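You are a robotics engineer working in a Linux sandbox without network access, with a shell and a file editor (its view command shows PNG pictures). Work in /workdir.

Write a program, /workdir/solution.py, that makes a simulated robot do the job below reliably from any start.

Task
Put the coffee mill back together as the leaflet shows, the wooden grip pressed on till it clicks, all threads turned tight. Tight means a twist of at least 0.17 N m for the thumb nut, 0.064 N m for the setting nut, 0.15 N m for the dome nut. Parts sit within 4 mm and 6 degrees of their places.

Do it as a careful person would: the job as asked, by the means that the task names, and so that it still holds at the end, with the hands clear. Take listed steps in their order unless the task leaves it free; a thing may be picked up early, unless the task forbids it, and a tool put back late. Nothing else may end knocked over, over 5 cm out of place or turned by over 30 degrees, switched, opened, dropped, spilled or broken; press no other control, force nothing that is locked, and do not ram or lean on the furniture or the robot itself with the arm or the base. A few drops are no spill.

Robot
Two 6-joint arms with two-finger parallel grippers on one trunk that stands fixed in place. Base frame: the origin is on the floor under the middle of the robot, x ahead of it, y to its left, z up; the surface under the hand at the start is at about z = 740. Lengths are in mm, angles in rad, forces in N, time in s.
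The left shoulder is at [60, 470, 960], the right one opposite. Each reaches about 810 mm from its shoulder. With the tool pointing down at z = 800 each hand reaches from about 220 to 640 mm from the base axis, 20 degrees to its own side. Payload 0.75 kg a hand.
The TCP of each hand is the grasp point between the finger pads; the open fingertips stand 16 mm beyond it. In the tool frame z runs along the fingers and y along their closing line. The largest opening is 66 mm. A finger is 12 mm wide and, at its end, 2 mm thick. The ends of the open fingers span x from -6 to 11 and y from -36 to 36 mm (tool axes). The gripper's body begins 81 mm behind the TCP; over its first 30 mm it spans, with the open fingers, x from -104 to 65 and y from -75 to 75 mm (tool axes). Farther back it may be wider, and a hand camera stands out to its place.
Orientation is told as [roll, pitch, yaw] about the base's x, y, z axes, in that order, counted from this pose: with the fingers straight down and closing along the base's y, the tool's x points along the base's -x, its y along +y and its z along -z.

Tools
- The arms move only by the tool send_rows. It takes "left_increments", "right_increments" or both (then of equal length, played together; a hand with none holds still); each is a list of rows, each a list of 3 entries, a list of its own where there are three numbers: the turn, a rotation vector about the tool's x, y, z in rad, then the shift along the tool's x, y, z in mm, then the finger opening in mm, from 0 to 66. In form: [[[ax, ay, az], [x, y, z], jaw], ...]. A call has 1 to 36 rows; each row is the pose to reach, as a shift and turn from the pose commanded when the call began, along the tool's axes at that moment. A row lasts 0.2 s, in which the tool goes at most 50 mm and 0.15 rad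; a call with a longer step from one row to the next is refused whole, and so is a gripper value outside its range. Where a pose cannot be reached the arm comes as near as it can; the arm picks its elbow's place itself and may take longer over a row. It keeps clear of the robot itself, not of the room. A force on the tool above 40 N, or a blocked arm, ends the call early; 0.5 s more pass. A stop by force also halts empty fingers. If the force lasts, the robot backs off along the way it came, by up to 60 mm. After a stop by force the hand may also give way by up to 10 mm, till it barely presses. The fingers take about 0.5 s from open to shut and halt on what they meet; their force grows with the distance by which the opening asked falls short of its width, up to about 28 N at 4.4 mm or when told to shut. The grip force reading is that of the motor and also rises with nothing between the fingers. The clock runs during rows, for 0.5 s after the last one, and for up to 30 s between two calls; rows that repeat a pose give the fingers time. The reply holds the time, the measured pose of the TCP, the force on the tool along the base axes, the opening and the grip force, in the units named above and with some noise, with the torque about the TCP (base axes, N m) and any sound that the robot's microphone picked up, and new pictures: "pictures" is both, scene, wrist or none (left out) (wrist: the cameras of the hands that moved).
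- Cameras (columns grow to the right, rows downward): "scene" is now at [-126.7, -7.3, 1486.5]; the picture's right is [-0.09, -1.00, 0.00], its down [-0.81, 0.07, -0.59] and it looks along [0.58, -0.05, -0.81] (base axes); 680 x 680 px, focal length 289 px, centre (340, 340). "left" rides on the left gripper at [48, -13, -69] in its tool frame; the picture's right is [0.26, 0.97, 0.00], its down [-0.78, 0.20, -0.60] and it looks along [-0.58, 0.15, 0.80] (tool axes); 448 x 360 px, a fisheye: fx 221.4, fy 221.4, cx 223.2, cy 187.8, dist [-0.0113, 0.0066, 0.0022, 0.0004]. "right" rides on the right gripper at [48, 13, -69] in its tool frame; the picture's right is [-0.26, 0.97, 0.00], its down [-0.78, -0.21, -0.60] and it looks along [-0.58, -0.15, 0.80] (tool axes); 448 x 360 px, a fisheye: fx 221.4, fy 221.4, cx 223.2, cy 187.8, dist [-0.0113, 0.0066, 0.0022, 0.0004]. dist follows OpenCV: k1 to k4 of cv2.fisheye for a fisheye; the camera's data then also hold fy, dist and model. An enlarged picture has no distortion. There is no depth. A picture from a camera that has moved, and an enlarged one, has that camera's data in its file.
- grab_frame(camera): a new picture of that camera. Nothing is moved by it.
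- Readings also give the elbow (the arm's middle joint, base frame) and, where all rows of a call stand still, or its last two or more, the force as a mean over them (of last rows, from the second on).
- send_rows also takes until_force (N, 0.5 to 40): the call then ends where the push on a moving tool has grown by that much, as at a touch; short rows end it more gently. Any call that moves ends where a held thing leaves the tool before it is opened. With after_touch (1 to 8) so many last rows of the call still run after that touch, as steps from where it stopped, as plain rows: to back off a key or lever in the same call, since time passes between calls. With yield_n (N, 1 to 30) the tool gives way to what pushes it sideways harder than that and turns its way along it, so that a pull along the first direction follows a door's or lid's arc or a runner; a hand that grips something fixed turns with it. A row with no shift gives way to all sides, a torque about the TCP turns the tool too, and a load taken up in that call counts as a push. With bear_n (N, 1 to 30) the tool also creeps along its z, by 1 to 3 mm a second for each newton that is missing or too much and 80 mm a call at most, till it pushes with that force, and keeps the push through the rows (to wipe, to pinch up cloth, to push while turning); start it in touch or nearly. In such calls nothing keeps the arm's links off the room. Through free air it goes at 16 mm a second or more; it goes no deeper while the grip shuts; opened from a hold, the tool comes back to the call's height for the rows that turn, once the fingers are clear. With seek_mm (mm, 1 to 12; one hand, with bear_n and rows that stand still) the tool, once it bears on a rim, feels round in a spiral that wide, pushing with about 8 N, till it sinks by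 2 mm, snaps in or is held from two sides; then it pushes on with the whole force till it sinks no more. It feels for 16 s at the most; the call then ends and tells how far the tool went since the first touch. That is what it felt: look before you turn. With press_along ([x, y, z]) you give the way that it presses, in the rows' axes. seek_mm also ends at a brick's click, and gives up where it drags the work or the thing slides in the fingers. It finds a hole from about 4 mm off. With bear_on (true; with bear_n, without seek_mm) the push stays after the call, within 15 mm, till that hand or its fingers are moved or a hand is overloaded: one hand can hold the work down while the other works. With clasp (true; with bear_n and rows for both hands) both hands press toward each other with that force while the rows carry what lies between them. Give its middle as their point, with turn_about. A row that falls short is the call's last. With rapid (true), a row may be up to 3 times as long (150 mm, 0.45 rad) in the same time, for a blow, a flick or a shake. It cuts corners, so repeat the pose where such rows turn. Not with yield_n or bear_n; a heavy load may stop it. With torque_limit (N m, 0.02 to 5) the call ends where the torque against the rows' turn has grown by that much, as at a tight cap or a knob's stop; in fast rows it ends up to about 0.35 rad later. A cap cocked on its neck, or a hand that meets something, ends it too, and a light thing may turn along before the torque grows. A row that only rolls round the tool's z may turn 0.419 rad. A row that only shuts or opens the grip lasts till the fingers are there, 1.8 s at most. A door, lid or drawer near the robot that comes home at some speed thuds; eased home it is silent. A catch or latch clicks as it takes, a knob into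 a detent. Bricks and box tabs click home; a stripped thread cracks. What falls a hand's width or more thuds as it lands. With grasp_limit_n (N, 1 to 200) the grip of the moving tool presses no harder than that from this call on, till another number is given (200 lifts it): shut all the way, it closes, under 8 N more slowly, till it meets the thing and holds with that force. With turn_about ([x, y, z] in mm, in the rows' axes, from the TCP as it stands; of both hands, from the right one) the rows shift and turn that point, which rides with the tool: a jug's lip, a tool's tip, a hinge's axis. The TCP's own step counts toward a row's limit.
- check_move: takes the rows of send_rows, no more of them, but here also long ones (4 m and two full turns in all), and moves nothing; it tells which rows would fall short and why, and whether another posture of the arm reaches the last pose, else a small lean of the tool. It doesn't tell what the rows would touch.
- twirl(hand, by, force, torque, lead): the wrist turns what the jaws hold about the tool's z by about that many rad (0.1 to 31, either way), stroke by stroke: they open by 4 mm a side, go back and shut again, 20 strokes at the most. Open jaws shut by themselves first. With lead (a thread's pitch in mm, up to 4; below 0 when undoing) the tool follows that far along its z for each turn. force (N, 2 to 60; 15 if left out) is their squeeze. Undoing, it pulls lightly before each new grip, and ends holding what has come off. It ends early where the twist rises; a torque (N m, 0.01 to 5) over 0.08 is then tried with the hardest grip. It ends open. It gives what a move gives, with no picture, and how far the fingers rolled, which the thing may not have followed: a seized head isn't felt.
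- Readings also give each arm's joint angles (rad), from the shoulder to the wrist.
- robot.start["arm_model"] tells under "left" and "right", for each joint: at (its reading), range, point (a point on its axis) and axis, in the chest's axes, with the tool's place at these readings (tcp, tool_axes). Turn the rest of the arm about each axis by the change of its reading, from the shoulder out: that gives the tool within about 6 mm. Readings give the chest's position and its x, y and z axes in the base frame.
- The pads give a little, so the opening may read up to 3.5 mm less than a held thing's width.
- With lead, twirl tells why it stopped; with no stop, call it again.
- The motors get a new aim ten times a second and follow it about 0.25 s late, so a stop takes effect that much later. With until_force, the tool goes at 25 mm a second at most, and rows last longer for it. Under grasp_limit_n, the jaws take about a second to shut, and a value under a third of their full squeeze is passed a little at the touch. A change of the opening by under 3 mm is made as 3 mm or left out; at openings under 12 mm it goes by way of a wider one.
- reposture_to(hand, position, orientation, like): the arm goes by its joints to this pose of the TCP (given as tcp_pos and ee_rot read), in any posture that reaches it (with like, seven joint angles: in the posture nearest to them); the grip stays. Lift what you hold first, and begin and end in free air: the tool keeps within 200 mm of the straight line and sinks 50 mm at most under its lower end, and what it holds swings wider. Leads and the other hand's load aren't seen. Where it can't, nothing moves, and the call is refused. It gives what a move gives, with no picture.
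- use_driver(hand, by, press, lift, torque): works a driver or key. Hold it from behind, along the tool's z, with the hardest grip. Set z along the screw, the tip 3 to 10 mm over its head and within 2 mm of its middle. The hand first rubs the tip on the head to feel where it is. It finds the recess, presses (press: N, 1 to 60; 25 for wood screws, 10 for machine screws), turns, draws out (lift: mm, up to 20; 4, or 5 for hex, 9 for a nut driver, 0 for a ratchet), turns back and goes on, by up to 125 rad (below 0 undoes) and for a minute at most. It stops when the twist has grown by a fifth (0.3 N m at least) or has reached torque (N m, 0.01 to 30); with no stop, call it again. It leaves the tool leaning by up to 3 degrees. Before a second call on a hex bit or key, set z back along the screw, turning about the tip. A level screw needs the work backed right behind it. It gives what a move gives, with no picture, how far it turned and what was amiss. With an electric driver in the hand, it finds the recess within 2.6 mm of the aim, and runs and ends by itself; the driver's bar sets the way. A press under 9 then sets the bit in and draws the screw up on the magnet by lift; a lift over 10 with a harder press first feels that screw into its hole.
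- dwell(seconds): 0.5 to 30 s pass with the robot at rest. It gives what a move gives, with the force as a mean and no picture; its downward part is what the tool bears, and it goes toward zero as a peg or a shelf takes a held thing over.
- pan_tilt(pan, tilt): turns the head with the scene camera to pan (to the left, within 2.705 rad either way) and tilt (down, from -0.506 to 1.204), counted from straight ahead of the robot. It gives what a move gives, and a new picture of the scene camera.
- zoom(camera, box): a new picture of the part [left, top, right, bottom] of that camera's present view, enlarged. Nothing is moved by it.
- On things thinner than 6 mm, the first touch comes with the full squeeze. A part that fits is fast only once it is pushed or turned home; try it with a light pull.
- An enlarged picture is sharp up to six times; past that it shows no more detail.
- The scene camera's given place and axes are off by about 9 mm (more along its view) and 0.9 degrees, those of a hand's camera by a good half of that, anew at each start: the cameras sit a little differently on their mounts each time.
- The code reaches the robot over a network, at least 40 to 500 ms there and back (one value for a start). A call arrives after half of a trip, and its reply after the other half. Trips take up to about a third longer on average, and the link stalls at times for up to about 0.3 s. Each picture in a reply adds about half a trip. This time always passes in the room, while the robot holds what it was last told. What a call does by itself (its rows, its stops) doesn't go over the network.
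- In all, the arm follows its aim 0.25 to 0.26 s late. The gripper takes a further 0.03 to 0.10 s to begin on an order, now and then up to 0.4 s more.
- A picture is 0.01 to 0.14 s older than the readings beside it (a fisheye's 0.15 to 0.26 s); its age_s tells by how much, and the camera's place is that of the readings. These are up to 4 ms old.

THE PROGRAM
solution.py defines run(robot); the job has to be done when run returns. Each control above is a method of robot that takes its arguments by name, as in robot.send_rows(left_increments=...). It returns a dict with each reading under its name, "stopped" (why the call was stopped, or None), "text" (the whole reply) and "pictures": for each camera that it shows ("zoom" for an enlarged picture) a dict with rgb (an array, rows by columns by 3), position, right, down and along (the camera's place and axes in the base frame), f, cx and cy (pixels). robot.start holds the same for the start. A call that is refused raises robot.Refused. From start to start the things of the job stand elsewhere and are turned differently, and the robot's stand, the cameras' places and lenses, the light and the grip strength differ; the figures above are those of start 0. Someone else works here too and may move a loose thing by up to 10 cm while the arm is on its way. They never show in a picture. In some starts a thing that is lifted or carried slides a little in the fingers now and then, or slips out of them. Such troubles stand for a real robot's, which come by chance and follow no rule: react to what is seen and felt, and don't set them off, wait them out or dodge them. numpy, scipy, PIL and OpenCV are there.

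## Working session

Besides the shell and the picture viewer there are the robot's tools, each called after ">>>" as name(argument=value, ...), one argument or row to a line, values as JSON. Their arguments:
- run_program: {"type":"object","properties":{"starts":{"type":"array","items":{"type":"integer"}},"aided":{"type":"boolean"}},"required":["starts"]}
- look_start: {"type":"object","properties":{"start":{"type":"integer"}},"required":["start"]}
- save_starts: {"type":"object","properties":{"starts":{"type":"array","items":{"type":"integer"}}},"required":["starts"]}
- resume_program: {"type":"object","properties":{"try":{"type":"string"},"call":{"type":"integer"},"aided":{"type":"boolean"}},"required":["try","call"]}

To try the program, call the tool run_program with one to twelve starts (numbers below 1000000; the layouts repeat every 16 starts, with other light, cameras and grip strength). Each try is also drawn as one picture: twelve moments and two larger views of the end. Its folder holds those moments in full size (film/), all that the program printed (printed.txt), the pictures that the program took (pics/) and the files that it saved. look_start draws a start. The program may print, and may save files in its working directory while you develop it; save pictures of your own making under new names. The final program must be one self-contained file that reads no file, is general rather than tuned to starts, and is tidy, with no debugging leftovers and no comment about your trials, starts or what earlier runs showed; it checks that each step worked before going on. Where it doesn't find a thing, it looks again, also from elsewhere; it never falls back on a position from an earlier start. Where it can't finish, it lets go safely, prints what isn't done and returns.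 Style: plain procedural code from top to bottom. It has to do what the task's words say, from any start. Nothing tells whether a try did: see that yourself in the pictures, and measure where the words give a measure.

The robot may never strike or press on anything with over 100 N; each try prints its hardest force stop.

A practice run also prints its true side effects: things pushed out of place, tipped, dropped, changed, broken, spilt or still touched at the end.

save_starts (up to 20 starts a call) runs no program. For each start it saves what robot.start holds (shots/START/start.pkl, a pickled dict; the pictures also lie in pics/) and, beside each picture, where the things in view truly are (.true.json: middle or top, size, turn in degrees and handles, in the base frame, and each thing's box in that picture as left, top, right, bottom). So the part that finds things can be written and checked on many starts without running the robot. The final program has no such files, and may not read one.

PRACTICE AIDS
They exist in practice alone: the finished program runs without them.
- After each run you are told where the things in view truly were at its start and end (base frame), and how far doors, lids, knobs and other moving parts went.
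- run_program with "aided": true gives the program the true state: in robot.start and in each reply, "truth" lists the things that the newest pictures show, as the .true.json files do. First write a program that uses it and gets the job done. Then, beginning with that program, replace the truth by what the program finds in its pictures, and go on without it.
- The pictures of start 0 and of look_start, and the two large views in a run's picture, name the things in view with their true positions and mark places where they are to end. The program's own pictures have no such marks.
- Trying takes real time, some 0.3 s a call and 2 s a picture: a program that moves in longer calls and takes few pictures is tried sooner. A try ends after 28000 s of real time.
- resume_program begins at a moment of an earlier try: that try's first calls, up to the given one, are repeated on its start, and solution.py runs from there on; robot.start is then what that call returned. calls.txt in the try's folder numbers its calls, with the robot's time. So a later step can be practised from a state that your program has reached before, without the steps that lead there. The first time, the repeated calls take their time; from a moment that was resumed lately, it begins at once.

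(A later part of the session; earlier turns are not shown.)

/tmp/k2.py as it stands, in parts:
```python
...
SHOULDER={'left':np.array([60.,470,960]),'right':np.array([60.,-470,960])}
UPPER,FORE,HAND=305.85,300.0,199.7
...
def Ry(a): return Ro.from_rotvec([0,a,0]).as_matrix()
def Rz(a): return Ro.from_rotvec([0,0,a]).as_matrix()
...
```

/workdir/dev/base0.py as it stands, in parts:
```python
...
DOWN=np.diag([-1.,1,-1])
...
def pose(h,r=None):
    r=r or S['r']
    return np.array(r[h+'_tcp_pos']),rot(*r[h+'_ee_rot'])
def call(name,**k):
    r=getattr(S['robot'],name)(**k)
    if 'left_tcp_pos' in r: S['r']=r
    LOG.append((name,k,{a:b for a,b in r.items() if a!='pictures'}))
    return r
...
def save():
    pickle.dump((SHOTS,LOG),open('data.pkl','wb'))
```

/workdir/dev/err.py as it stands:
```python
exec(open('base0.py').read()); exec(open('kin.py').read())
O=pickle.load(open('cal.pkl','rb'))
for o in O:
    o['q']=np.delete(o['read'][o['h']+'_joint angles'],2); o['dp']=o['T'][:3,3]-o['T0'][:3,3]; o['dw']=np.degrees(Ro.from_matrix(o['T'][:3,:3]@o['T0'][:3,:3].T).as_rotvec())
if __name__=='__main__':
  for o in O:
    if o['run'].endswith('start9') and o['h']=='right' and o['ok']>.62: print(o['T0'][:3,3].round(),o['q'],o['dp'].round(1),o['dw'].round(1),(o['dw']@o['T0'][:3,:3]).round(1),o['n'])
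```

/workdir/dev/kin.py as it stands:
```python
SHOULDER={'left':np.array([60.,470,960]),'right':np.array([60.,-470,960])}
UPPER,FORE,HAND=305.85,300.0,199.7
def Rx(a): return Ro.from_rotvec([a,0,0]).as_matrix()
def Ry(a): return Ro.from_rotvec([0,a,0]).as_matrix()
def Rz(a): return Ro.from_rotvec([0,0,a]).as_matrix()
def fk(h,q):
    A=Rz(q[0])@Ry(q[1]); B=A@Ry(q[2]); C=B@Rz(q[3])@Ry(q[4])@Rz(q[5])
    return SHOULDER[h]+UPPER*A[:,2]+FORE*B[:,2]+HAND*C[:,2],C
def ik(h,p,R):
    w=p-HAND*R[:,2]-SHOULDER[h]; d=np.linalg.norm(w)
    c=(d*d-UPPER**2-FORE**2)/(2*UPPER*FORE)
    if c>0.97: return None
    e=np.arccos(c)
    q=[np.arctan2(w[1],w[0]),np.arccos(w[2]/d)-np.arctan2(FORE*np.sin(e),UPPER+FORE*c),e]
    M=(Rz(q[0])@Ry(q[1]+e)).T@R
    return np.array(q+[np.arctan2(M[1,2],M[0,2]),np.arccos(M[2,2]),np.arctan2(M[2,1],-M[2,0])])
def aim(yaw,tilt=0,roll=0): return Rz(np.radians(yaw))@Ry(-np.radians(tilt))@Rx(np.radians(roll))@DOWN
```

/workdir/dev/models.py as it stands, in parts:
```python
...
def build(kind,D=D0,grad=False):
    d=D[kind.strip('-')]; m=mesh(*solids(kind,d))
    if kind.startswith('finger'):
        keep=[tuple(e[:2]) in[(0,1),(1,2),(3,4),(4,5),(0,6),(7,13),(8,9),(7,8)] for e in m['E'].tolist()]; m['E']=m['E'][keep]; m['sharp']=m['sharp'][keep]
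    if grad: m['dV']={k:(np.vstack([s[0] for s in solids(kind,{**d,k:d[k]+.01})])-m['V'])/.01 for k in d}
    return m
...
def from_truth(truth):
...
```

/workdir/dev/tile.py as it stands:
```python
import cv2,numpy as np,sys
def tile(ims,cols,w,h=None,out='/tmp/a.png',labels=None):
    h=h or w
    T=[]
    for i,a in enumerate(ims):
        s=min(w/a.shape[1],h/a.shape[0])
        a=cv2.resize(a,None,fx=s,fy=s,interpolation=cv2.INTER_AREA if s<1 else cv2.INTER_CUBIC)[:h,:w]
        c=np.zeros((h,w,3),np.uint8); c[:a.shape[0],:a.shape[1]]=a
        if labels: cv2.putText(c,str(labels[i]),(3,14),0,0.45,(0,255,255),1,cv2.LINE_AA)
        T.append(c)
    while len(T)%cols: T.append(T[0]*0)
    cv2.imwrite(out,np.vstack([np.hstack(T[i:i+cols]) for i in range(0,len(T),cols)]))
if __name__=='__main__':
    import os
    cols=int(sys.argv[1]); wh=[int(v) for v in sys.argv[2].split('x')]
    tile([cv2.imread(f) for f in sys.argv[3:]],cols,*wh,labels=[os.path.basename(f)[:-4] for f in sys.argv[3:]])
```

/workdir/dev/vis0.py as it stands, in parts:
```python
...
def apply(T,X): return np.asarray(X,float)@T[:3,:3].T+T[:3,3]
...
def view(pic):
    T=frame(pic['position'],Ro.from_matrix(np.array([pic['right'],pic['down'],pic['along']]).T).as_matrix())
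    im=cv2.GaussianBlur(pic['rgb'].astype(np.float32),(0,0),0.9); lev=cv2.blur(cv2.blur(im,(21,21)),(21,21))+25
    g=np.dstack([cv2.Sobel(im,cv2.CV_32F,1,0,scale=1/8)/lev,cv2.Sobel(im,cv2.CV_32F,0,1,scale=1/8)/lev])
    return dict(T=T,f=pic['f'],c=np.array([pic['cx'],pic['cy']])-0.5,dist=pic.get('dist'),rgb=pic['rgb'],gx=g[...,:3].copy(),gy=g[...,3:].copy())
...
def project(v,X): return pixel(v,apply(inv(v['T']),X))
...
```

View /workdir/start0/pics/000_scene.png

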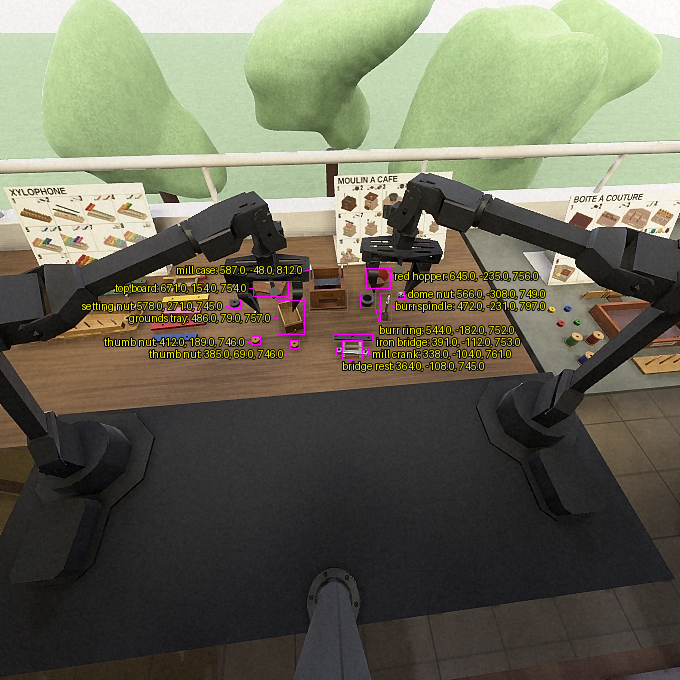

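```bash
cd /workdir/dev && cat > err2.py <<'E'
exec(open('err.py').read().split("if __name__")[0])
import collections
from scipy.optimize import least_squares
def myq(h,read):
    q=np.delete(read[h+'_joint angles'],2)+[0,.196,-.196,0,0,0]
    return q*[-1,1,1,-1,1,-1] if h=='left' else q
def chain(h,q):
    R0=Rz(q[0]);A=R0@Ry(q[1]); B=A@Ry(q[2]); C=B@Rz(q[3]); D=C@Ry(q[4]); E=D@Rz(q[5])
    s=SHOULDER[h]; e=s+UPPER*A[:,2]; w=e+FORE*B[:,2]; t=w+HAND*E[:,2]
    return np.array([s,s,e,w,w,w]),np.array([[0,0,1],R0[:,1],A[:,1],B[:,2],C[:,1],D[:,2]]),t,E
def grav(h,q):
    P,Z,t,E=chain(h,q)
    ms=[(0.8,(P[1]+P[2])/2,2),(0.9,(P[2]+P[3])/2,3),(0.9,P[3]+E@[-20,0,85],6)]
    return np.array([sum(Z[j]@np.cross(c-P[j],[0,0,-9.81*m])/1000 for m,c,n in ms if j<n) for j in range(6)])
G=collections.defaultdict(list)
for o in O:
    if o['ok']>.62:
        o['q']=myq(o['h'],o['read']); G[o['run'][4:],o['h']].append(o)
def design(o,use):
    P,Z,t,E=chain(o['h'],o['q']); J=np.hstack([np.cross(Z,t-P),Z]).T; g=grav(o['h'],o['q'])
    cols=[J]
    if 'g' in use: cols.append((J*g)[:,1:5])
    if 's' in use: cols.append((J*np.tanh(g/.05))[:,3:5])
    if 'r' in use: cols.append(np.vstack([np.zeros((3,2)),E[:,:2]]))
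    if 't' in use: cols.append(np.vstack([E*57.3,np.zeros((3,3))]))
    if 'b' in use: cols.append(np.vstack([np.eye(3)*57.3,np.zeros((3,3))]))
    if 'B' in use: cols.append(np.hstack([np.cross(np.eye(3)[:2],t-P[0]),np.eye(3)[:2]]).T)
    if 'k' in use: cols.append(J*(o['q']-[0,.4,1.2,0,1.5,0]))
    return np.vstack(cols)
Wt=np.array([1,1,1,150,150,150.])
if __name__=='__main__':
 for use in ['','r','rt','g','grt','grtb','gsrtb','grtbB','grtbk','gsrtbBk']:
  print('==',use)
  out=[]
  for k,L in G.items():
    A=np.vstack([design(o,use)*Wt[:,None] for o in L]); b=np.concatenate([np.r_[o['dp'],np.radians(o['dw'])]*Wt for o in L])
    x=np.linalg.solve(A.T@A+np.eye(A.shape[1])*200,A.T@b); r=((b-A@x).reshape(-1,6)/Wt)*[1,1,1,57.3,57.3,57.3]
    out.append(r)
    if k[0]=='start9' or use=='grt': print(k,r.std(0),np.degrees(x).round(1))
  print(np.vstack(out).std(0))
E
python3 err2.py
```

```text
== 
('start9', 'right') [1.13 1.24 0.98 0.21 0.18 0.18] [-1.1 -0.5  0.4  3.2 -0.4  1.4]
('start9', 'left') [1.36 1.18 0.86 0.31 0.29 0.28] [ 0.1  0.3 -0.6 -0.2  0.9  2.5]
[1.24 1.27 1.04 0.3  0.31 0.19]
== rTraceback (most recent call last):
  File "/workdir/dev/err2.py", line 36, in <module>
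    A=np.vstack([design(o,use)*Wt[:,None] for o in L]); b=np.concatenate([np.r_[o['dp'],np.radians(o['dw'])]*Wt for o in L])
                 ~~~~~~^^^^^^^
  File "/workdir/dev/err2.py", line 29, in design
    return np.vstack(cols)
           ~~~~~~~~~^^^^^^
    return _nx.concatenate(arrs, 0, dtype=dtype, casting=casting)
           ~~~~~~~~~~~~~~~^^^^^^^^^^^^^^^^^^^^^^^^^^^^^^^^^^^^^^^
ValueError: all the input array dimensions except for the concatenation axis must match exactly, but along dimension 1, the array at index 0 has size 6 and the array at index 1 has size 2
```

```bash
cd /workdir/dev && sed -i 's/return np.vstack(cols)/return np.hstack(cols)/' err2.py && python3 err2.py
```

```text
== 
('start9', 'right') [1.13 1.24 0.98 0.21 0.18 0.18] [-1.1 -0.5  0.4  3.2 -0.4  1.4]
('start9', 'left') [1.36 1.18 0.86 0.31 0.29 0.28] [ 0.1  0.3 -0.6 -0.2  0.9  2.5]
[1.24 1.27 1.04 0.3  0.31 0.19]
== r
('start9', 'right') [1.11 1.25 0.94 0.22 0.2  0.18] [-1.1 -0.5  0.4  3.2 -0.3  1.5 -0.3 -0.1]
('start9', 'left') [1.35 1.17 0.76 0.22 0.22 0.25] [ 0.   0.3 -0.6  0.1  0.8  2.3  0.4  0.3]
[1.17 1.23 0.95 0.26 0.24 0.17]
== rt
('start9', 'right') [1.   0.94 0.92 0.22 0.22 0.18] [-1.1 -0.3  0.2  3.1 -0.2  1.4 -0.3 -0.1  1.1  0.  -0.9]
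('start9', 'left') [1.34 1.15 0.75 0.22 0.23 0.25] [-0.   0.4 -0.6  0.1  0.8  2.3  0.4  0.3 -0.   0.2 -0.6]
[1.08 1.1  0.91 0.25 0.24 0.17]
== g
('start9', 'right') [1.13 0.99 0.86 0.22 0.2  0.18] [-1.1 -0.9 -0.3  3.2 -0.5  1.4  0.   0.2  0.4  0.4]
('start9', 'left') [1.35 1.18 0.9  0.26 0.25 0.27] [ 0.1  0.2 -0.7 -0.2  0.8  2.5  0.   0.   0.4  0.7]
[1.16 1.16 0.86 0.27 0.28 0.19]
== grt
('start9', 'right') [1.02 0.9  0.88 0.2  0.2  0.18] [-1.1 -0.6 -0.3  3.1 -0.3  1.4  0.   0.1  0.2  0.  -0.3 -0.1  0.8  0.  -0.5]
('start9', 'left') [1.35 1.11 0.77 0.22 0.21 0.25] [-0.   0.2 -0.8  0.1  0.8  2.3  0.   0.1  0.4  0.2  0.4  0.2 -0.4  0.2 -0.3]
('start0', 'right') [1.82 1.76 1.91 0.42 0.26 0.26] [-1.4 -1.7 -1.6  4.8 -2.   0.8  0.   0.8  1.9  0.4 -0.2 -1.4 -0.4  0.9 -0.9]
('start0', 'left') [0.45 0.68 0.32 0.09 0.11 0.11] [ 0.7 -0.1 -0.3 -1.4  0.6  1.5  0.   0.  -0.7  0.4 -0.1 -0.2 -0.8  0.5 -0.8]
('start1', 'right') [0.32 0.63 0.26 0.1  0.09 0.05] [-0.2  0.2  0.4  0.5  0.8 -0.3  0.  -0.2 -0.1 -0.2 -0.1 -0.2 -0.2 -0.1 -0.4]
('start1', 'left') [1.82 0.8  1.34 0.33 0.56 0.12] [-0.3 -0.8 -3.  -0.4 -1.5  1.8  0.   1.   0.6 -1.5  0.1 -0.4  0.5 -0.2 -1.3]
('start2', 'right') [0.71 1.3  0.6  0.14 0.18 0.12] [-0.2 -0.8 -0.4  1.2 -1.3  5.3  0.   0.2  0.7 -0.4 -0.1 -0.7  1.1  0.6  0. ]
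('start2', 'left') [1.4  0.92 1.47 0.21 0.35 0.28] [-0.4  1.4  0.7  3.1  2.7  0.4 -0.  -0.6 -0.2 -0.2 -0.1  0.   0.3 -1.6  0.1]
('start3', 'right') [0.71 1.29 0.96 0.28 0.17 0.12] [-1.4  0.3  1.6  2.9  2.  -0.3  0.  -0.7  0.2  0.5 -0.4  0.1 -1.  -0.5  0.4]
('start3', 'left') [0.4  1.14 0.65 0.22 0.14 0.07] [ 0.2  1.   0.4  0.7  1.4  0.5 -0.1 -0.3 -0.5  0.   0.1 -0.1 -0.   0.2 -0.5]
('start4', 'right') [0.7  0.47 0.34 0.07 0.11 0.05] [ 0.9  1.1 -0.1 -2.6  0.5  1.3 -0.  -0.2 -0.   0.1  0.  -0.1 -0.7 -0.3 -1.5]
('start4', 'left') [0.58 0.29 0.44 0.13 0.09 0.09] [-1.6 -0.2 -0.1  4.2 -1.1 -4.8  0.   0.1 -0.   0.9 -0.2 -0.1 -0.1 -0.9 -1.2]
('start6', 'right') [0.42 0.59 0.52 0.13 0.14 0.07] [-0.4  0.3  1.3  0.5  0.7  1.6  0.  -0.4 -0.1  0.3 -0.1 -0.3 -0.4  0.5 -0.6]
('start6', 'left') [1.04 1.23 1.   0.27 0.18 0.17] [ 0.4 -1.4 -1.1 -2.2 -2.4  0.6  0.   0.7 -0.5 -0.8 -0.3 -0.7 -0.7 -0.5 -1.3]
('start10', 'right') [1.25 1.18 0.57 0.3  0.33 0.21] [-0.5  0.4  0.8  1.3  0.6  2.6  0.  -0.3 -0.6 -0.4 -0.1 -0.4  0.1 -0.1 -2.5]
('start10', 'left') [0.27 0.4  0.38 0.09 0.11 0.07] [-0.1 -0.2 -0.2  0.2 -0.2  3.8  0.   0.1  0.2 -0.1  0.1 -0.2 -0.5  0.5 -0.7]
('start13', 'right') [0.38 1.52 0.37 0.13 0.21 0.08] [ 1.5 -0.7 -0.1 -2.7 -2.3 -1.8  0.   0.3  0.2 -0.6  0.4 -0.2  0.4  0.7 -0.7]
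('start13', 'left') [0.59 1.07 0.86 0.23 0.14 0.12] [ 1.6  0.6 -1.2 -3.1  1.8  1.3 -0.   0.2  0.6 -0.3  0.5 -0.2 -1.9  0.2 -1.2]
[1.05 1.04 0.85 0.23 0.23 0.17]
== grtb
('start9', 'right') [0.77 0.73 0.79 0.21 0.18 0.18] [-1.   0.2 -1.   3.2 -0.3  1.5 -0.   0.2 -0.  -0.  -0.2  0.   0.2  0.6 -0.5 -2.3 -2.7  0.6]
('start9', 'left') [1.33 1.05 0.75 0.21 0.24 0.26] [ 0.  -0.3 -0.5  0.2  1.   2.3  0.   0.   0.2 -0.1  0.4  0.4 -0.1  0.4 -1.4  0.6 -1.3 -3.1]
[0.78 0.68 0.72 0.18 0.2  0.16]
== gsrtb
('start9', 'right') [0.76 0.7  0.8  0.21 0.18 0.18] [-1.1  0.2 -1.   3.2 -0.3  1.5 -0.   0.2  0.2 -0.2 -0.1  0.1 -0.2  0.1  0.3  0.5 -0.5 -2.3 -2.6  0.5]
('start9', 'left') [1.3  1.05 0.74 0.22 0.25 0.26] [ 0.  -0.3 -0.5  0.2  1.   2.3  0.   0.  -0.  -0.1  0.1  0.1  0.4  0.3 -0.4  0.4 -1.5  0.6 -1.2 -3. ]
[0.76 0.66 0.71 0.18 0.21 0.16]
== grtbB
('start9', 'right') [0.75 0.7  0.43 0.15 0.16 0.17] [-1.  -0.6 -0.5  3.  -0.2  1.5 -0.   0.  -0.1 -0.  -0.  -0.1  0.3  0.4 -0.8 -2.1 -2.4  0.2 -0.1  0.8]
('start9', 'left') [1.29 1.05 0.62 0.2  0.23 0.26] [ 0.  -0.8 -0.3  0.3  1.1  2.3  0.  -0.   0.1 -0.   0.3  0.2 -0.1  0.4 -1.5  0.7 -1.4 -2.8  0.2  0.6]
[0.77 0.66 0.55 0.15 0.2  0.15]
== grtbk
('start9', 'right') [0.7  0.66 0.82 0.21 0.17 0.16] [-1.  -0.6  0.   3.2 -0.3  1.5  0.1 -0.1 -0.1  0.3 -0.2  0.   0.2  0.6 -0.9 -1.7 -2.1 -0.8 -0.1 -0.6 -0.2 -0.3  0.1 -0.1]
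('start9', 'left') [1.04 0.92 0.78 0.24 0.21 0.23] [-0.4  1.  -1.3  0.3  0.8  2.1 -0.1  0.1 -0.3 -0.4  0.5  0.5  0.4  0.4 -1.7 -0.5 -0.2 -1.6 -0.6  0.3 -0.2 -0.7 -0.1 -0.4]
[0.69 0.6  0.68 0.18 0.19 0.15]
== gsrtbBk
('start9', 'right') [0.65 0.63 0.43 0.15 0.15 0.14] [-1.  -0.7  0.5  3.  -0.3  1.6 -0.  -0.1 -0.2 -0.2 -0.   0.1 -0.  -0.2  0.6  0.2 -1.2 -1.1 -1.6 -0.8 -0.   0.8 -0.1 -0.1 -0.4 -0.2 -0.2 -0.1]
('start9', 'left') [1.01 0.91 0.64 0.22 0.21 0.23] [-0.4  0.6 -0.8  0.4  0.8  2.1 -0.1  0.  -0.6 -0.3  0.1  0.   0.4  0.2  0.2  0.4 -1.7 -0.4 -0.6 -1.5  0.   0.5 -0.6  0.2 -0.3 -0.7 -0.2 -0.4]
[0.66 0.58 0.5  0.16 0.19 0.14]
```

```bash
cd /workdir/dev && ls ../shots/0 ../shots/0/pics; cat > lay.py <<'E'
from models import *
import glob,pickle
from tile import tile
def truth(s):
    T=[]
    fs=glob.glob(f'/workdir/runs/00[78]_start{s}/data.pkl')
    if fs:
        S,L=pickle.load(open(fs[0],'rb')); return [x for x in S if x['tag']=='full'][0]['truth']
    for f in glob.glob(f'/workdir/shots/{s}/**/*.true.json',recursive=True):
        j=json.load(open(f)); j=j if isinstance(j,list) else j.get('things',j)
        for t in j:
            if not any(t['name']==u['name'] and t['centre']==u['centre'] for u in T): T.append(t)
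    return T
if __name__=='__main__':
  ims=[];A={}
  for s in range(16):
    im=np.full((400,500,3),255,'uint8'); px=lambda P:np.c_[250-P[:,1]*.55,400-(P[:,0]-120)*.55].astype(np.int32)
    A[s]=truth(s)
    for b in from_truth(A[s]):
        m=build(b['kind']); u=px(apply(b['T'],m['V']))
        cv2.polylines(im,[cv2.convexHull(u)],True,(0,0,200) if b['kind']=='spindle' else (0,0,0)); 
        cv2.putText(im,b['kind'][:3],tuple(map(int,u.mean(0)+[6,0])),0,.35,(200,0,0))
    for y in(-470,470): cv2.circle(im,tuple(map(int,px(np.array([[60,y]]))[0])),int(590*.55),(0,160,0))
    cv2.polylines(im,[px(np.array([[185,-500],[185,500]]))],False,(0,0,0)); cv2.polylines(im,[px(np.array([[236,-64],[236,64],[364,64],[364,-64]]))],True,(0,160,255))
    ims.append(im)
  pickle.dump(A,open('layouts.pkl','wb'))
  tile(ims,4,500,400,labels=[str(i) for i in range(16)])
  print({s:len(from_truth(A[s])) for s in A})
E
python3 lay.py
```

```text
../shots/0:
pics
start.pkl

../shots/0/pics:
000_left.json
000_left.png
000_left.true.json
000_right.json
000_right.png
000_right.true.json
000_scene.json
000_scene.png
000_scene.true.json
{0: 16, 1: 16, 2: 16, 3: 16, 4: 16, 5: 16, 6: 16, 7: 16, 8: 16, 9: 16, 10: 16, 11: 16, 12: 16, 13: 16, 14: 16, 15: 16}
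```

View /tmp/a.png

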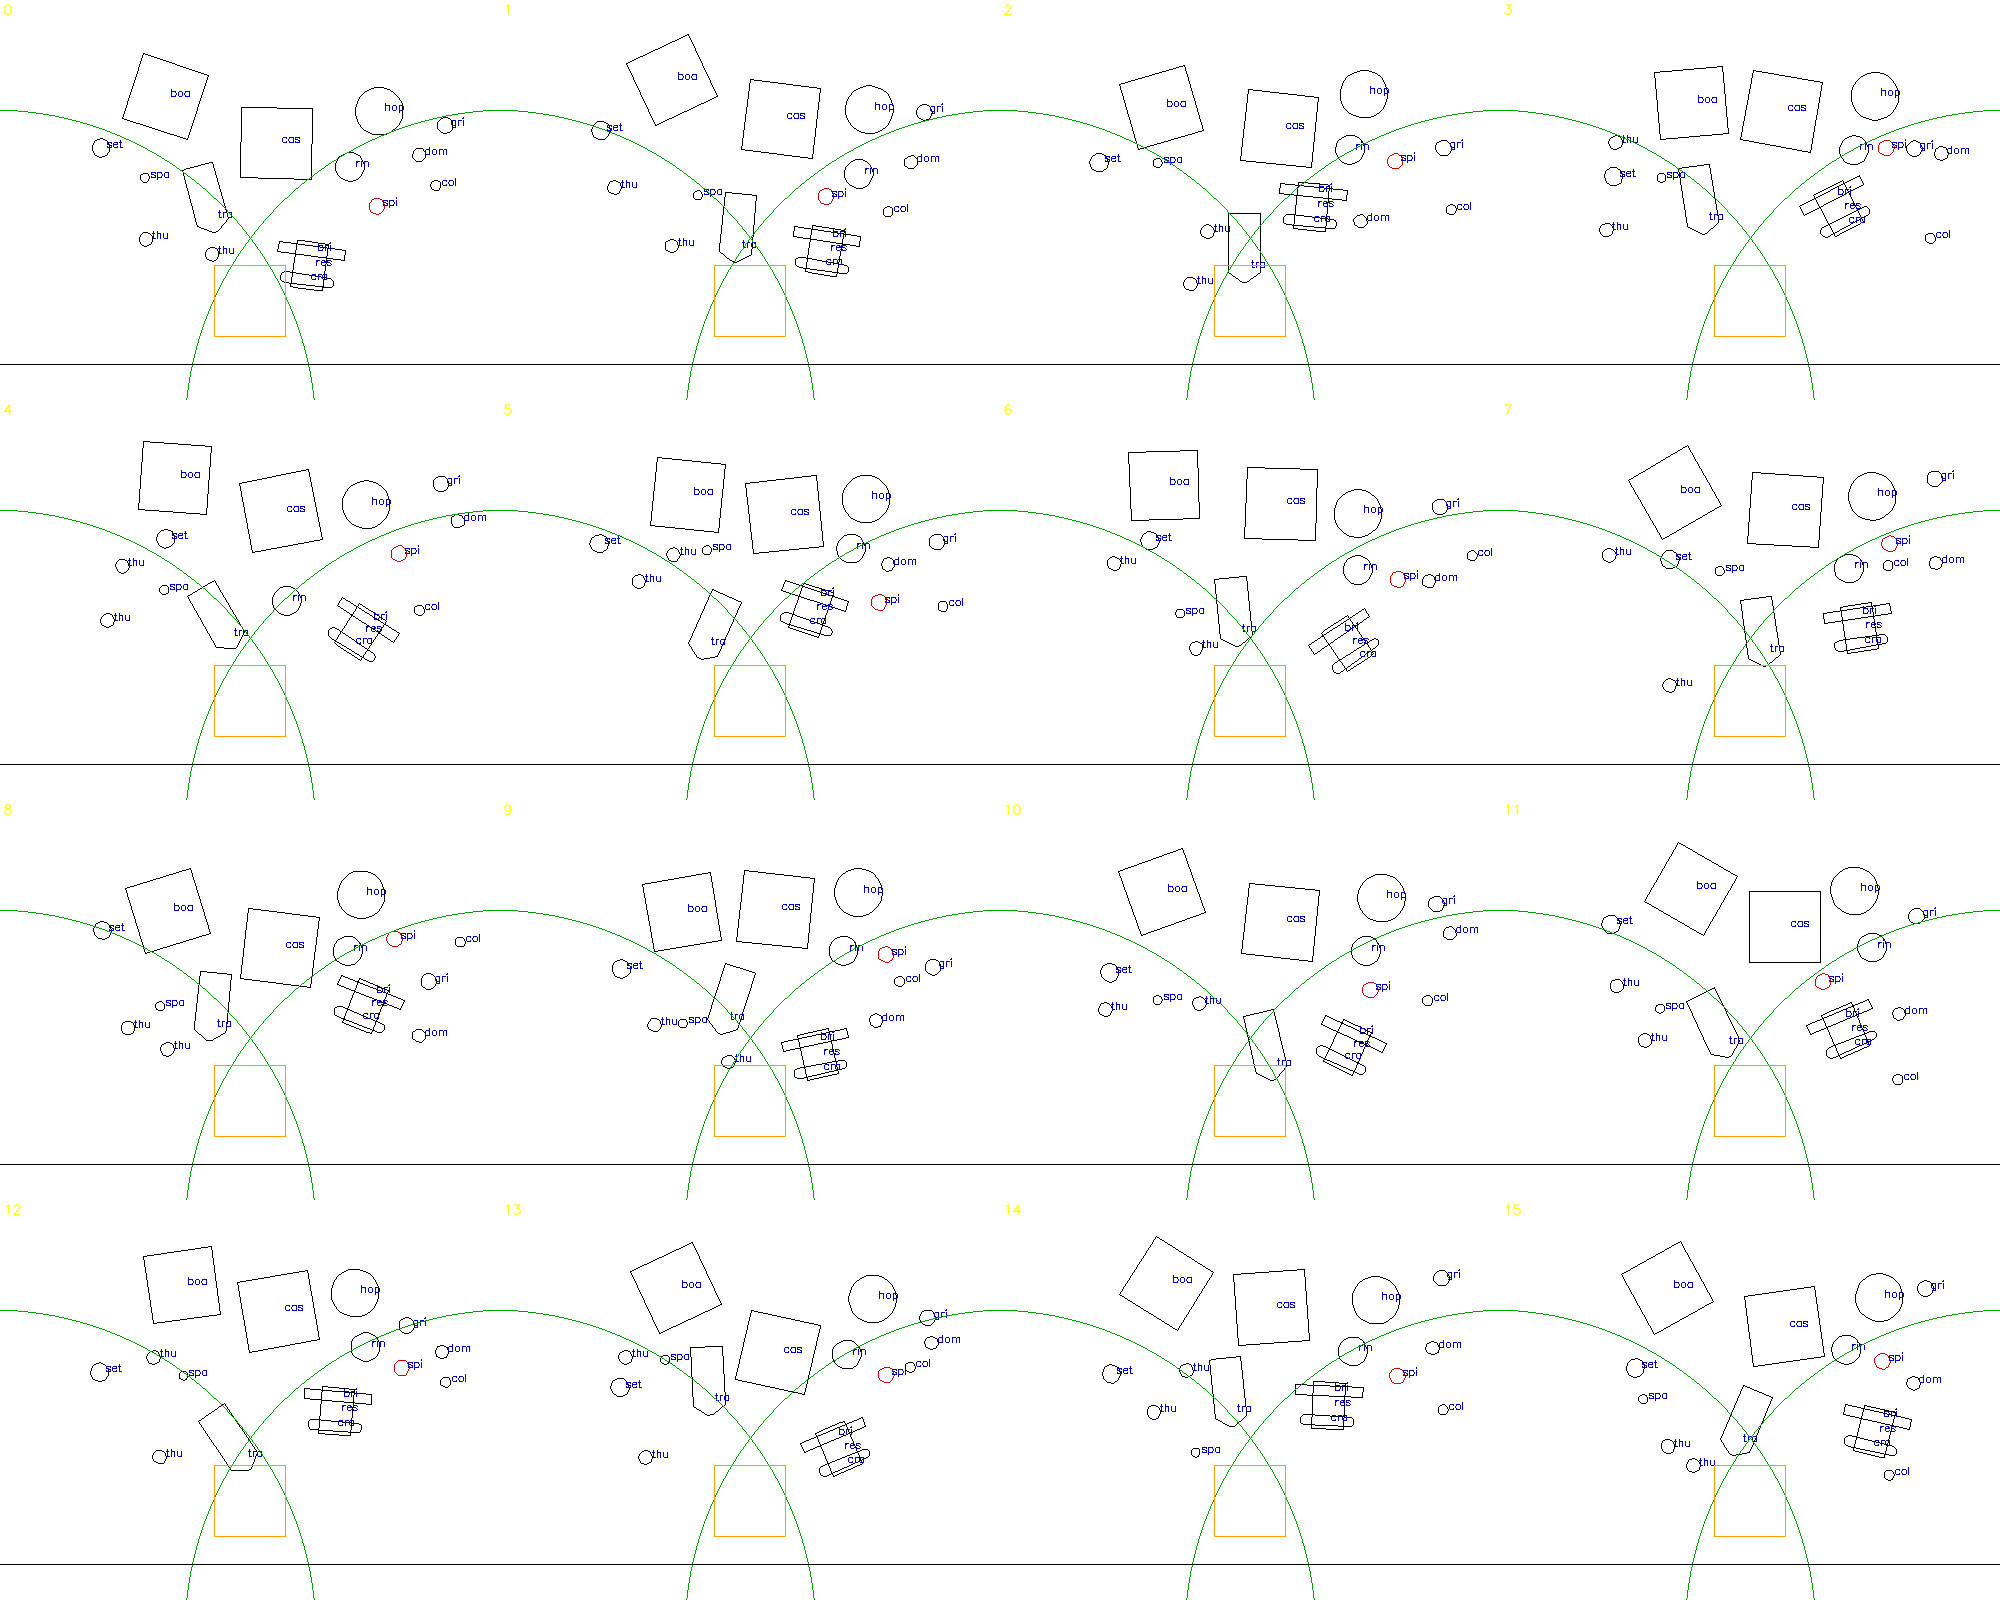

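```bash
cd /workdir/dev && python3 - <<'E'
from ba import *
from base0 import pose
import pickle
from tile import tile
S,L=pickle.load(open(f'../runs/008_start9/data.pkl','rb'))
a=[x for x in S if x['tag']=='sidew'][0]; b=[x for x in S if x['tag']=='full'][0]; c=[x for x in S if x['tag']=='cal'][5]
ims=[]
for x in(a,b,c):
    v=view(x['pic']); im=(255*(v['rgb'][:,:,::-1]/255.)**.6).astype('uint8').copy(); im=cv2.resize(im,None,fx=1.5,fy=1.5)
    for X,Z,col in[(185,830,(0,255,0)),(185,740,(0,0,255)),(230,740,(255,0,0)),(760,740,(0,255,255))]:
        P=np.array([[X,y,Z] for y in range(-600,601,20)],float)
        for u in project(v,P): cv2.circle(im,tuple((u*1.5).round().astype(int).clip(-999,9999).tolist()),1,col,-1)
    ims.append(im)
tile(ims,3,660,600)
E
```

```text
(no output)
```

View /tmp/a.png

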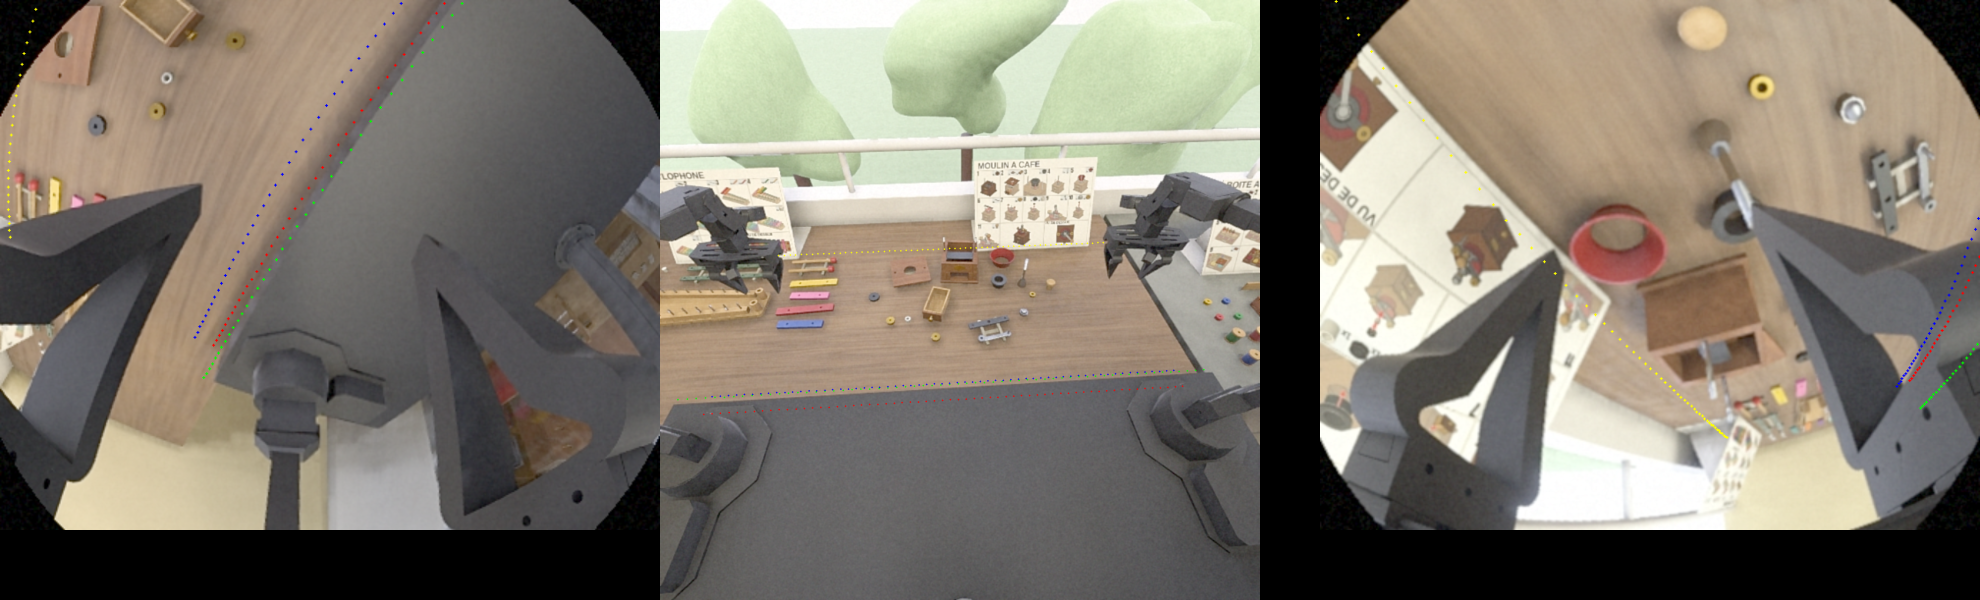

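```bash
cd /workdir/dev && python3 - <<'E'
from ba import *
import pickle
from tile import tile
ims=[]
for s in range(16):
    st=pickle.load(open(f'../shots/{s}/start.pkl','rb')); v=view(st['pictures']['scene'])
    X,Y=np.meshgrid(np.arange(950,150,-2.5),np.arange(620,-620,-2.5),indexing='ij')
    u=project(v,np.dstack([X,Y,X*0+740])).astype(np.float32)
    im=cv2.remap((255*(v['rgb'][:,:,::-1]/255.)**.7).astype('uint8'),u,None,cv2.INTER_LINEAR)
    for x in(760,230): im[int((950-x)/2.5),::4]=(0,255,0)
    ims.append(im)
tile(ims,4,496,320,labels=[str(i) for i in range(16)])
A=pickle.load(open('layouts.pkl','rb'))
print(sorted({t['name'] for s in A for t in A[s]}))
E
```

```text
['blue xylophone bar', 'brass collar', 'bridge rest', 'burr ring', 'burr spindle', 'dome nut', 'grounds tray', 'iron bridge', 'mill case', 'mill crank', 'red hopper', 'setting nut', 'thumb nut', 'top board', 'white spacer', 'wooden grip']
```

View /tmp/a.png

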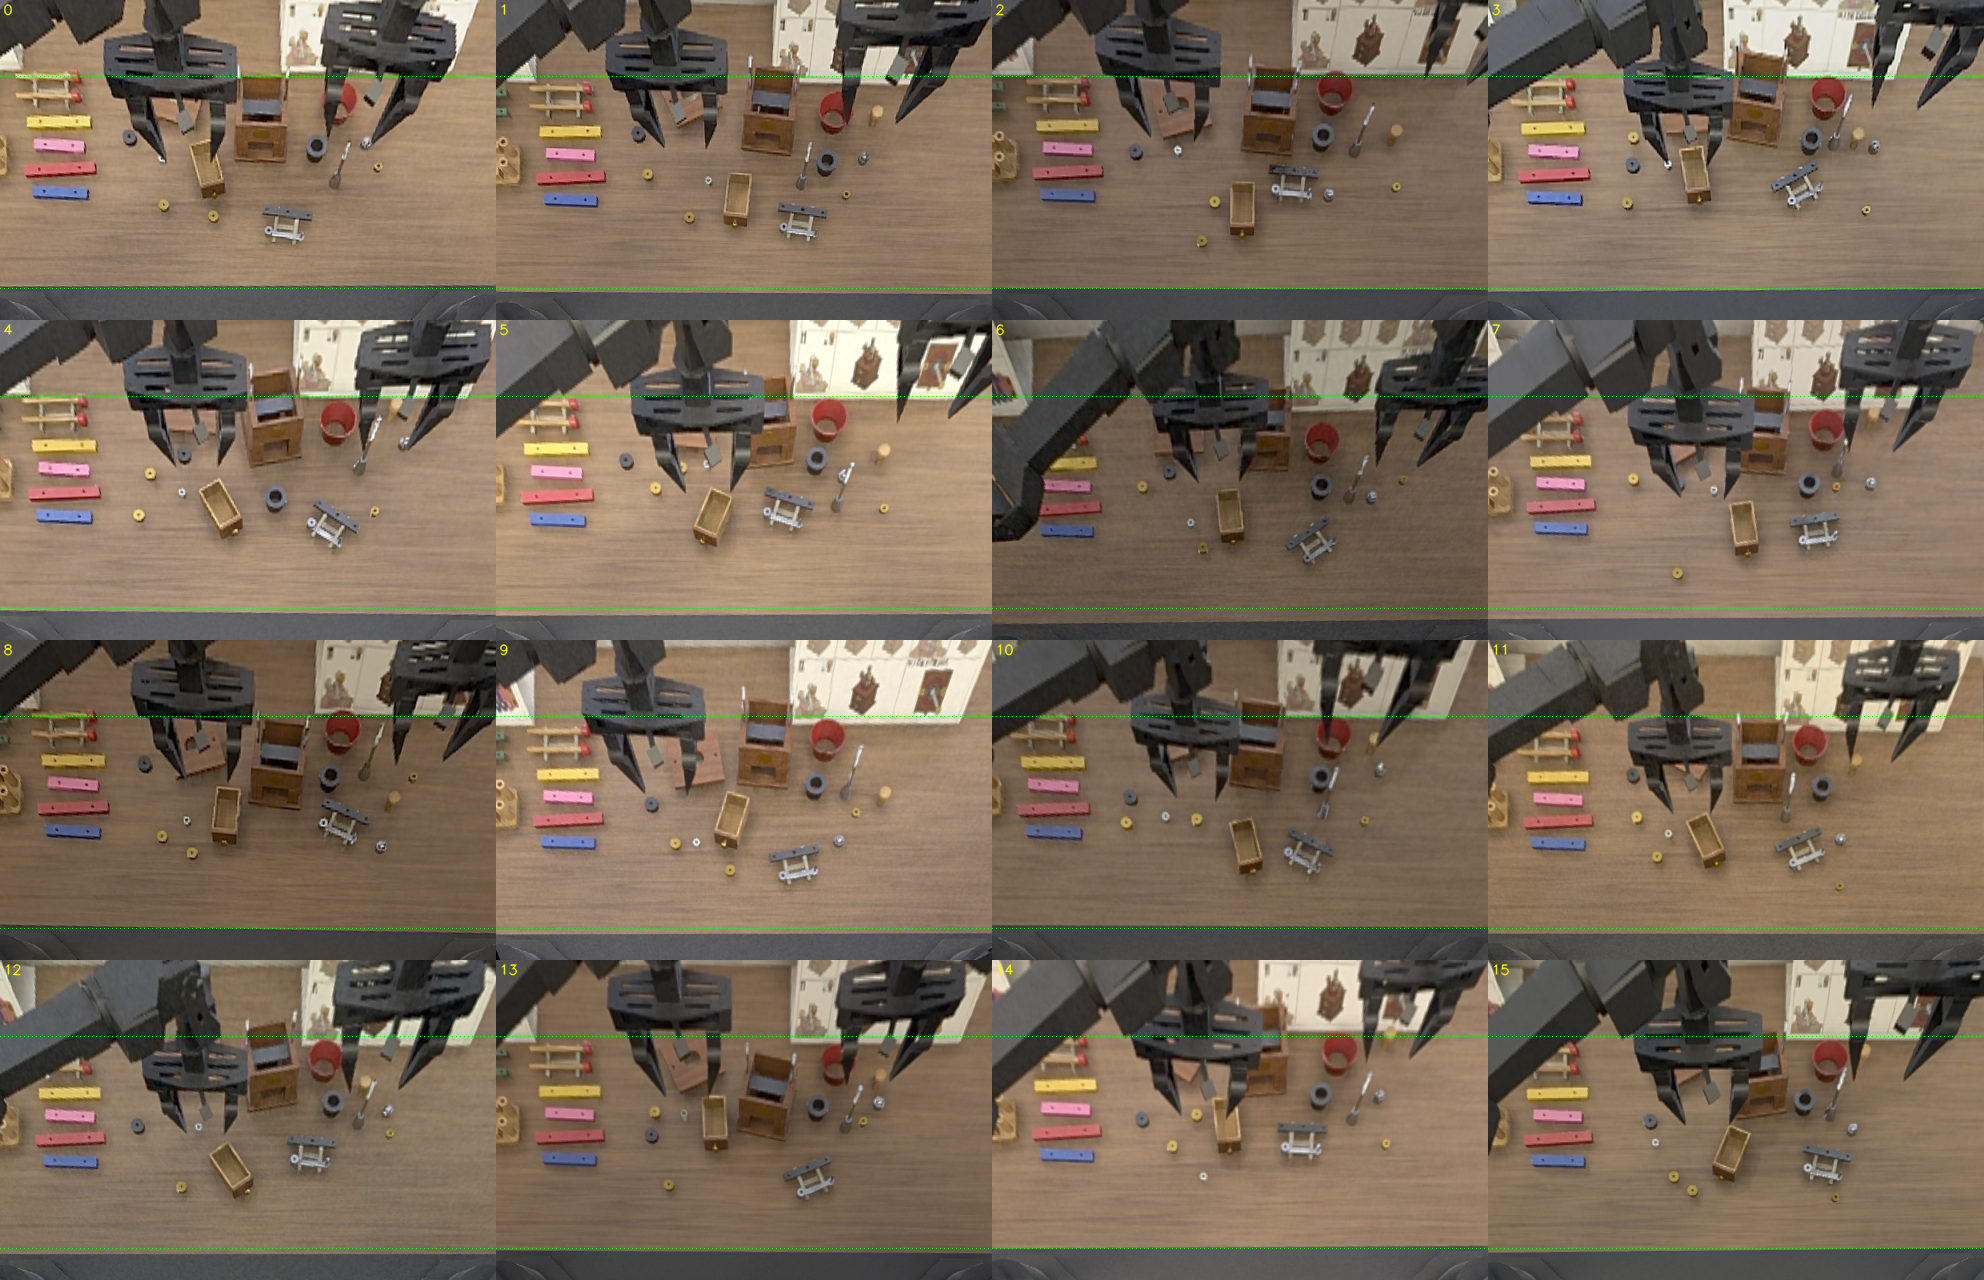

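```bash
cd /workdir
cat dev/base0.py dev/kin.py > solution.py; cat >> solution.py <<'E'
def Q(h): return ik(h,*pose(h))
def rep(h,q):
    p,R=fk(h,q)
    like=q*[-1,1,1,-1,1,-1] if h=='left' else q
    like=np.insert(like-[0,.196,-.196,0,0,0],2,0)
    t=S['r']['t']
    r=call('reposture_to',hand=h,position=list(p),orientation=list(Ro.from_matrix(R@DOWN).as_euler('xyz')),like=list(like))
    return r['t']-t
def run(robot):
    S['robot']=robot; S['r']=robot.start
    h='right'
    print(rep('left',ik('left',np.array([340,390,1020.]),aim(0)))); print(S['r']['text'])
    q=ik(h,np.array([290,0,930.]),aim(60)); print(q)
    print(rep(h,q),(q-Q(h))*1000, repr(S['r']['right_tcp_pos']),repr(S['r']['right_ee_rot']))
    for i in range(3): print('same',rep(h,q),(q-Q(h))*1000)
    for s in(1,1,1,-1,-1,-1):
        rep(h,q-s*.05); print(s,rep(h,q),(q-Q(h))*1000,S['r']['right_force'])
    q0=Q(h)
    for i in range(1,9): print('-1mrad',round(rep(h,q-.001*i),2),(Q(h)-q0)*1000)
    q=q-.008
    for i in range(1,9):
        p,R=fk(h,q); q=q-.001; p2,R2=fk(h,q)
        call('send_rows',right_increments=[[list(Ro.from_matrix(R.T@R2).as_rotvec()),list(R.T@(p2-p)),66]]); print('rows',(Q(h)-q0)*1000)
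    call('dwell',seconds=3); print('dwell',(Q(h)-q0)*1000)
    q0=Q(h)
    for i in range(1,14): print('+3mrad',3*i,round(rep(h,q+.003*i),2),(Q(h)-q0)*1000,S['r']['right_force'],S['r']['right_moment'])
    save()
E
```

```text
(no output)
```

>>> run_program(
  starts=[9],
  aided=true,
)

```text
start 9: the program ran to its end; ended at 45 s after 47 calls; force stops 0; side effects: none; picture: runs/009_start9/film.png
truly, at the start (base frame, mm): mill case middle [648.0, -47.0, 812.0], turned -96.0 degrees; grounds tray middle [482.0, 36.0, 757.0], turned -108.0 degrees; top board middle [643.0, 123.0, 754.0], turned -80.0 degrees; burr ring middle [573.0, -170.0, 752.0], turned -111.0 degrees; burr spindle middle [566.0, -247.0, 797.0], turned -126.0 degrees; red hopper middle [679.0, -197.0, 756.0], turned -91.0 degrees; iron bridge middle [411.0, -118.0, 753.0], turned -78.0 degrees; white spacer middle [441.0, 122.0, 746.0], turned -88.0 degrees; mill crank middle [358.0, -128.0, 761.0], turned -78.0 degrees; brass collar middle [517.0, -272.0, 744.0], turned -97.0 degrees; thumb nut middle [371.0, 39.0, 746.0], turned -59.0 degrees; thumb nut middle [438.0, 173.0, 746.0], turned -93.0 degrees; setting nut middle [540.0, 234.0, 745.0], turned -55.0 degrees; dome nut middle [446.0, -229.0, 749.0], turned -98.0 degrees; wooden grip middle [543.0, -333.0, 759.0], turned -68.0 degrees; red wound bobbin middle [390.0, -810.0, 746.0], turned -90.0 degrees
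truly, at the end (base frame, mm): mill case middle [648.0, -47.0, 812.0], turned -96.0 degrees; grounds tray middle [482.0, 36.0, 757.0], turned -108.0 degrees; top board middle [643.0, 123.0, 754.0], turned -80.0 degrees; burr ring middle [573.0, -170.0, 752.0], turned -111.0 degrees; burr spindle middle [566.0, -247.0, 797.0], turned -126.0 degrees; red hopper middle [679.0, -197.0, 756.0], turned -91.0 degrees; iron bridge middle [411.0, -118.0, 753.0], turned -78.0 degrees; white spacer middle [441.0, 122.0, 746.0], turned -88.0 degrees; mill crank middle [358.0, -128.0, 761.0], turned -78.0 degrees; brass collar middle [517.0, -272.0, 744.0], turned -97.0 degrees; thumb nut middle [371.0, 39.0, 746.0], turned -59.0 degrees; thumb nut middle [438.0, 173.0, 746.0], turned -93.0 degrees; setting nut middle [540.0, 234.0, 745.0], turned -55.0 degrees; dome nut middle [446.0, -229.0, 749.0], turned -98.0 degrees; wooden grip middle [543.0, -333.0, 759.0], turned -68.0 degrees; bridge rest middle [385.0, -123.0, 745.0], turned -78.0 degrees
  4.76]
1 0.9000000000000004 [ 2.08 -7.55 -1.85  3.77  5.15  4.4 ] [0.3, 0.6, 0.8]
1 0.9000000000000004 [ 1.55 -8.84  1.09  3.59  0.51  6.91] [1.4, 0.3, 1.2]
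1 0.7999999999999989 [ 1.28 -6.03 -2.84  3.85  5.64  9.59] [0.2, 1.7, 0.7]
-1 0.9000000000000004 [ -0.02 -39.78 -12.01  -2.72 -11.18  -5.76] [0.9, 0.0, -1.8]
-1 0.7999999999999989 [ -0.95 -36.43 -18.07  -2.31  -1.49  -7.75] [0.5, -0.7, -2.5]
-1 0.8999999999999986 [ -0.35 -36.57 -18.58  -2.31  -2.85  -5.14] [0.9, -0.1, -1.8]
-1mrad 0.8 [ -0.22   0.13 -11.65  -0.64   4.55  -2.11]
-1mrad 0.9 [ 0.14 -1.1  -9.97 -2.08 -0.83 -3.56]
-1mrad 0.8 [-0.65 -5.08 -9.19 -2.74 -6.6  -4.25]
-1mrad 0.8 [-0.65 -5.22 -9.62 -2.74 -6.03 -4.25]
-1mrad 0.8 [ -0.27  -6.12 -14.21  -5.16  -6.38  -3.54]
-1mrad 0.8 [ -1.09  -7.43 -14.34  -5.51  -9.93  -3.3 ]
-1mrad 0.8 [ -1.06  -9.63 -13.14  -9.67 -10.65  -2.71]
-1mrad 0.9 [ -1.39  -8.48 -15.8   -9.45  -5.17  -5.11]
rows [ -3.33 -13.82 -13.21 -10.25 -13.4   -6.88]
rows [ -4.33 -14.79 -12.49 -10.3  -13.17  -9.88]
rows [ -7.01 -13.73 -15.75 -10.47 -12.99 -12.53]
rows [ -7.49 -14.21 -15.92 -10.55 -13.35 -13.99]
rows [ -9.78 -15.22 -15.47 -10.58 -12.81 -16.29]
rows [-10.16 -15.28 -16.74 -10.71 -13.49 -17.64]
rows [-10.41 -16.96 -16.09 -18.18 -19.08 -18.8 ]
rows [-10.99 -17.46 -19.58 -18.23 -16.1  -19.41]
dwell [-10.99 -19.92 -18.59 -18.44 -18.6  -18.35]
+3mrad 3 0.8 [ 0.01  0.37 -1.34  2.02  0.88  0.71] [0.8, 3.3, -0.1] [-0.06, -0.05, -0.05]
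+3mrad 6 0.8 [-0.21  0.29 -1.55  2.13  3.15  0.45] [2.9, 4.0, 0.9] [-0.08, -0.03, 0.0]
+3mrad 9 0.8 [-0.21 -1.08  0.52  7.34  5.18 -0.28] [2.7, 4.2, 1.1] [-0.04, -0.01, 0.03]
+3mrad 12 0.9 [-0.15 -0.37 -0.69  9.88 14.57  1.38] [0.6, 0.4, 0.0] [0.01, -0.06, 0.02]
+3mrad 15 0.8 [ 4.32  0.32 -0.56 12.08 15.65  5.57] [0.6, 0.8, 0.9] [0.02, -0.05, 0.05]
+3mrad 18 0.8 [ 6.89 -0.13  2.69 12.56 19.85  8.05] [0.5, -0.5, 0.9] [0.05, -0.05, 0.0]
+3mrad 21 0.8 [10.93 -0.89 10.9  14.2  19.33 13.89] [0.3, 0.2, 1.1] [-0.02, -0.02, 0.02]
+3mrad 24 0.8 [11.1   0.4  13.13 23.73 21.16 14.92] [0.2, -1.7, 1.3] [0.01, -0.03, 0.07]
+3mrad 27 0.8 [15.14  1.51 15.65 24.26 21.47 20.88] [0.2, 1.1, 1.1] [-0.08, -0.01, 0.06]
+3mrad 30 0.8 [19.38  2.41 22.37 25.05 20.79 26.  ] [0.3, 0.5, 1.6] [-0.05, -0.04, 0.08]
+3mrad 33 0.9 [21.78  8.2  24.19 30.52 28.78 27.8 ] [0.2, -0.9, 1.6] [0.02, -0.04, 0.07]
+3mrad 36 0.8 [25.16  8.95 30.51 31.18 26.63 31.03] [1.9, 1.8, 1.5] [-0.05, 0.02, 0.08]
+3mrad 39 0.8 [27.12 12.23 30.86 39.89 36.22 36.14] [-1.0, -1.5, 0.8] [0.05, -0.03, 0.01]
```

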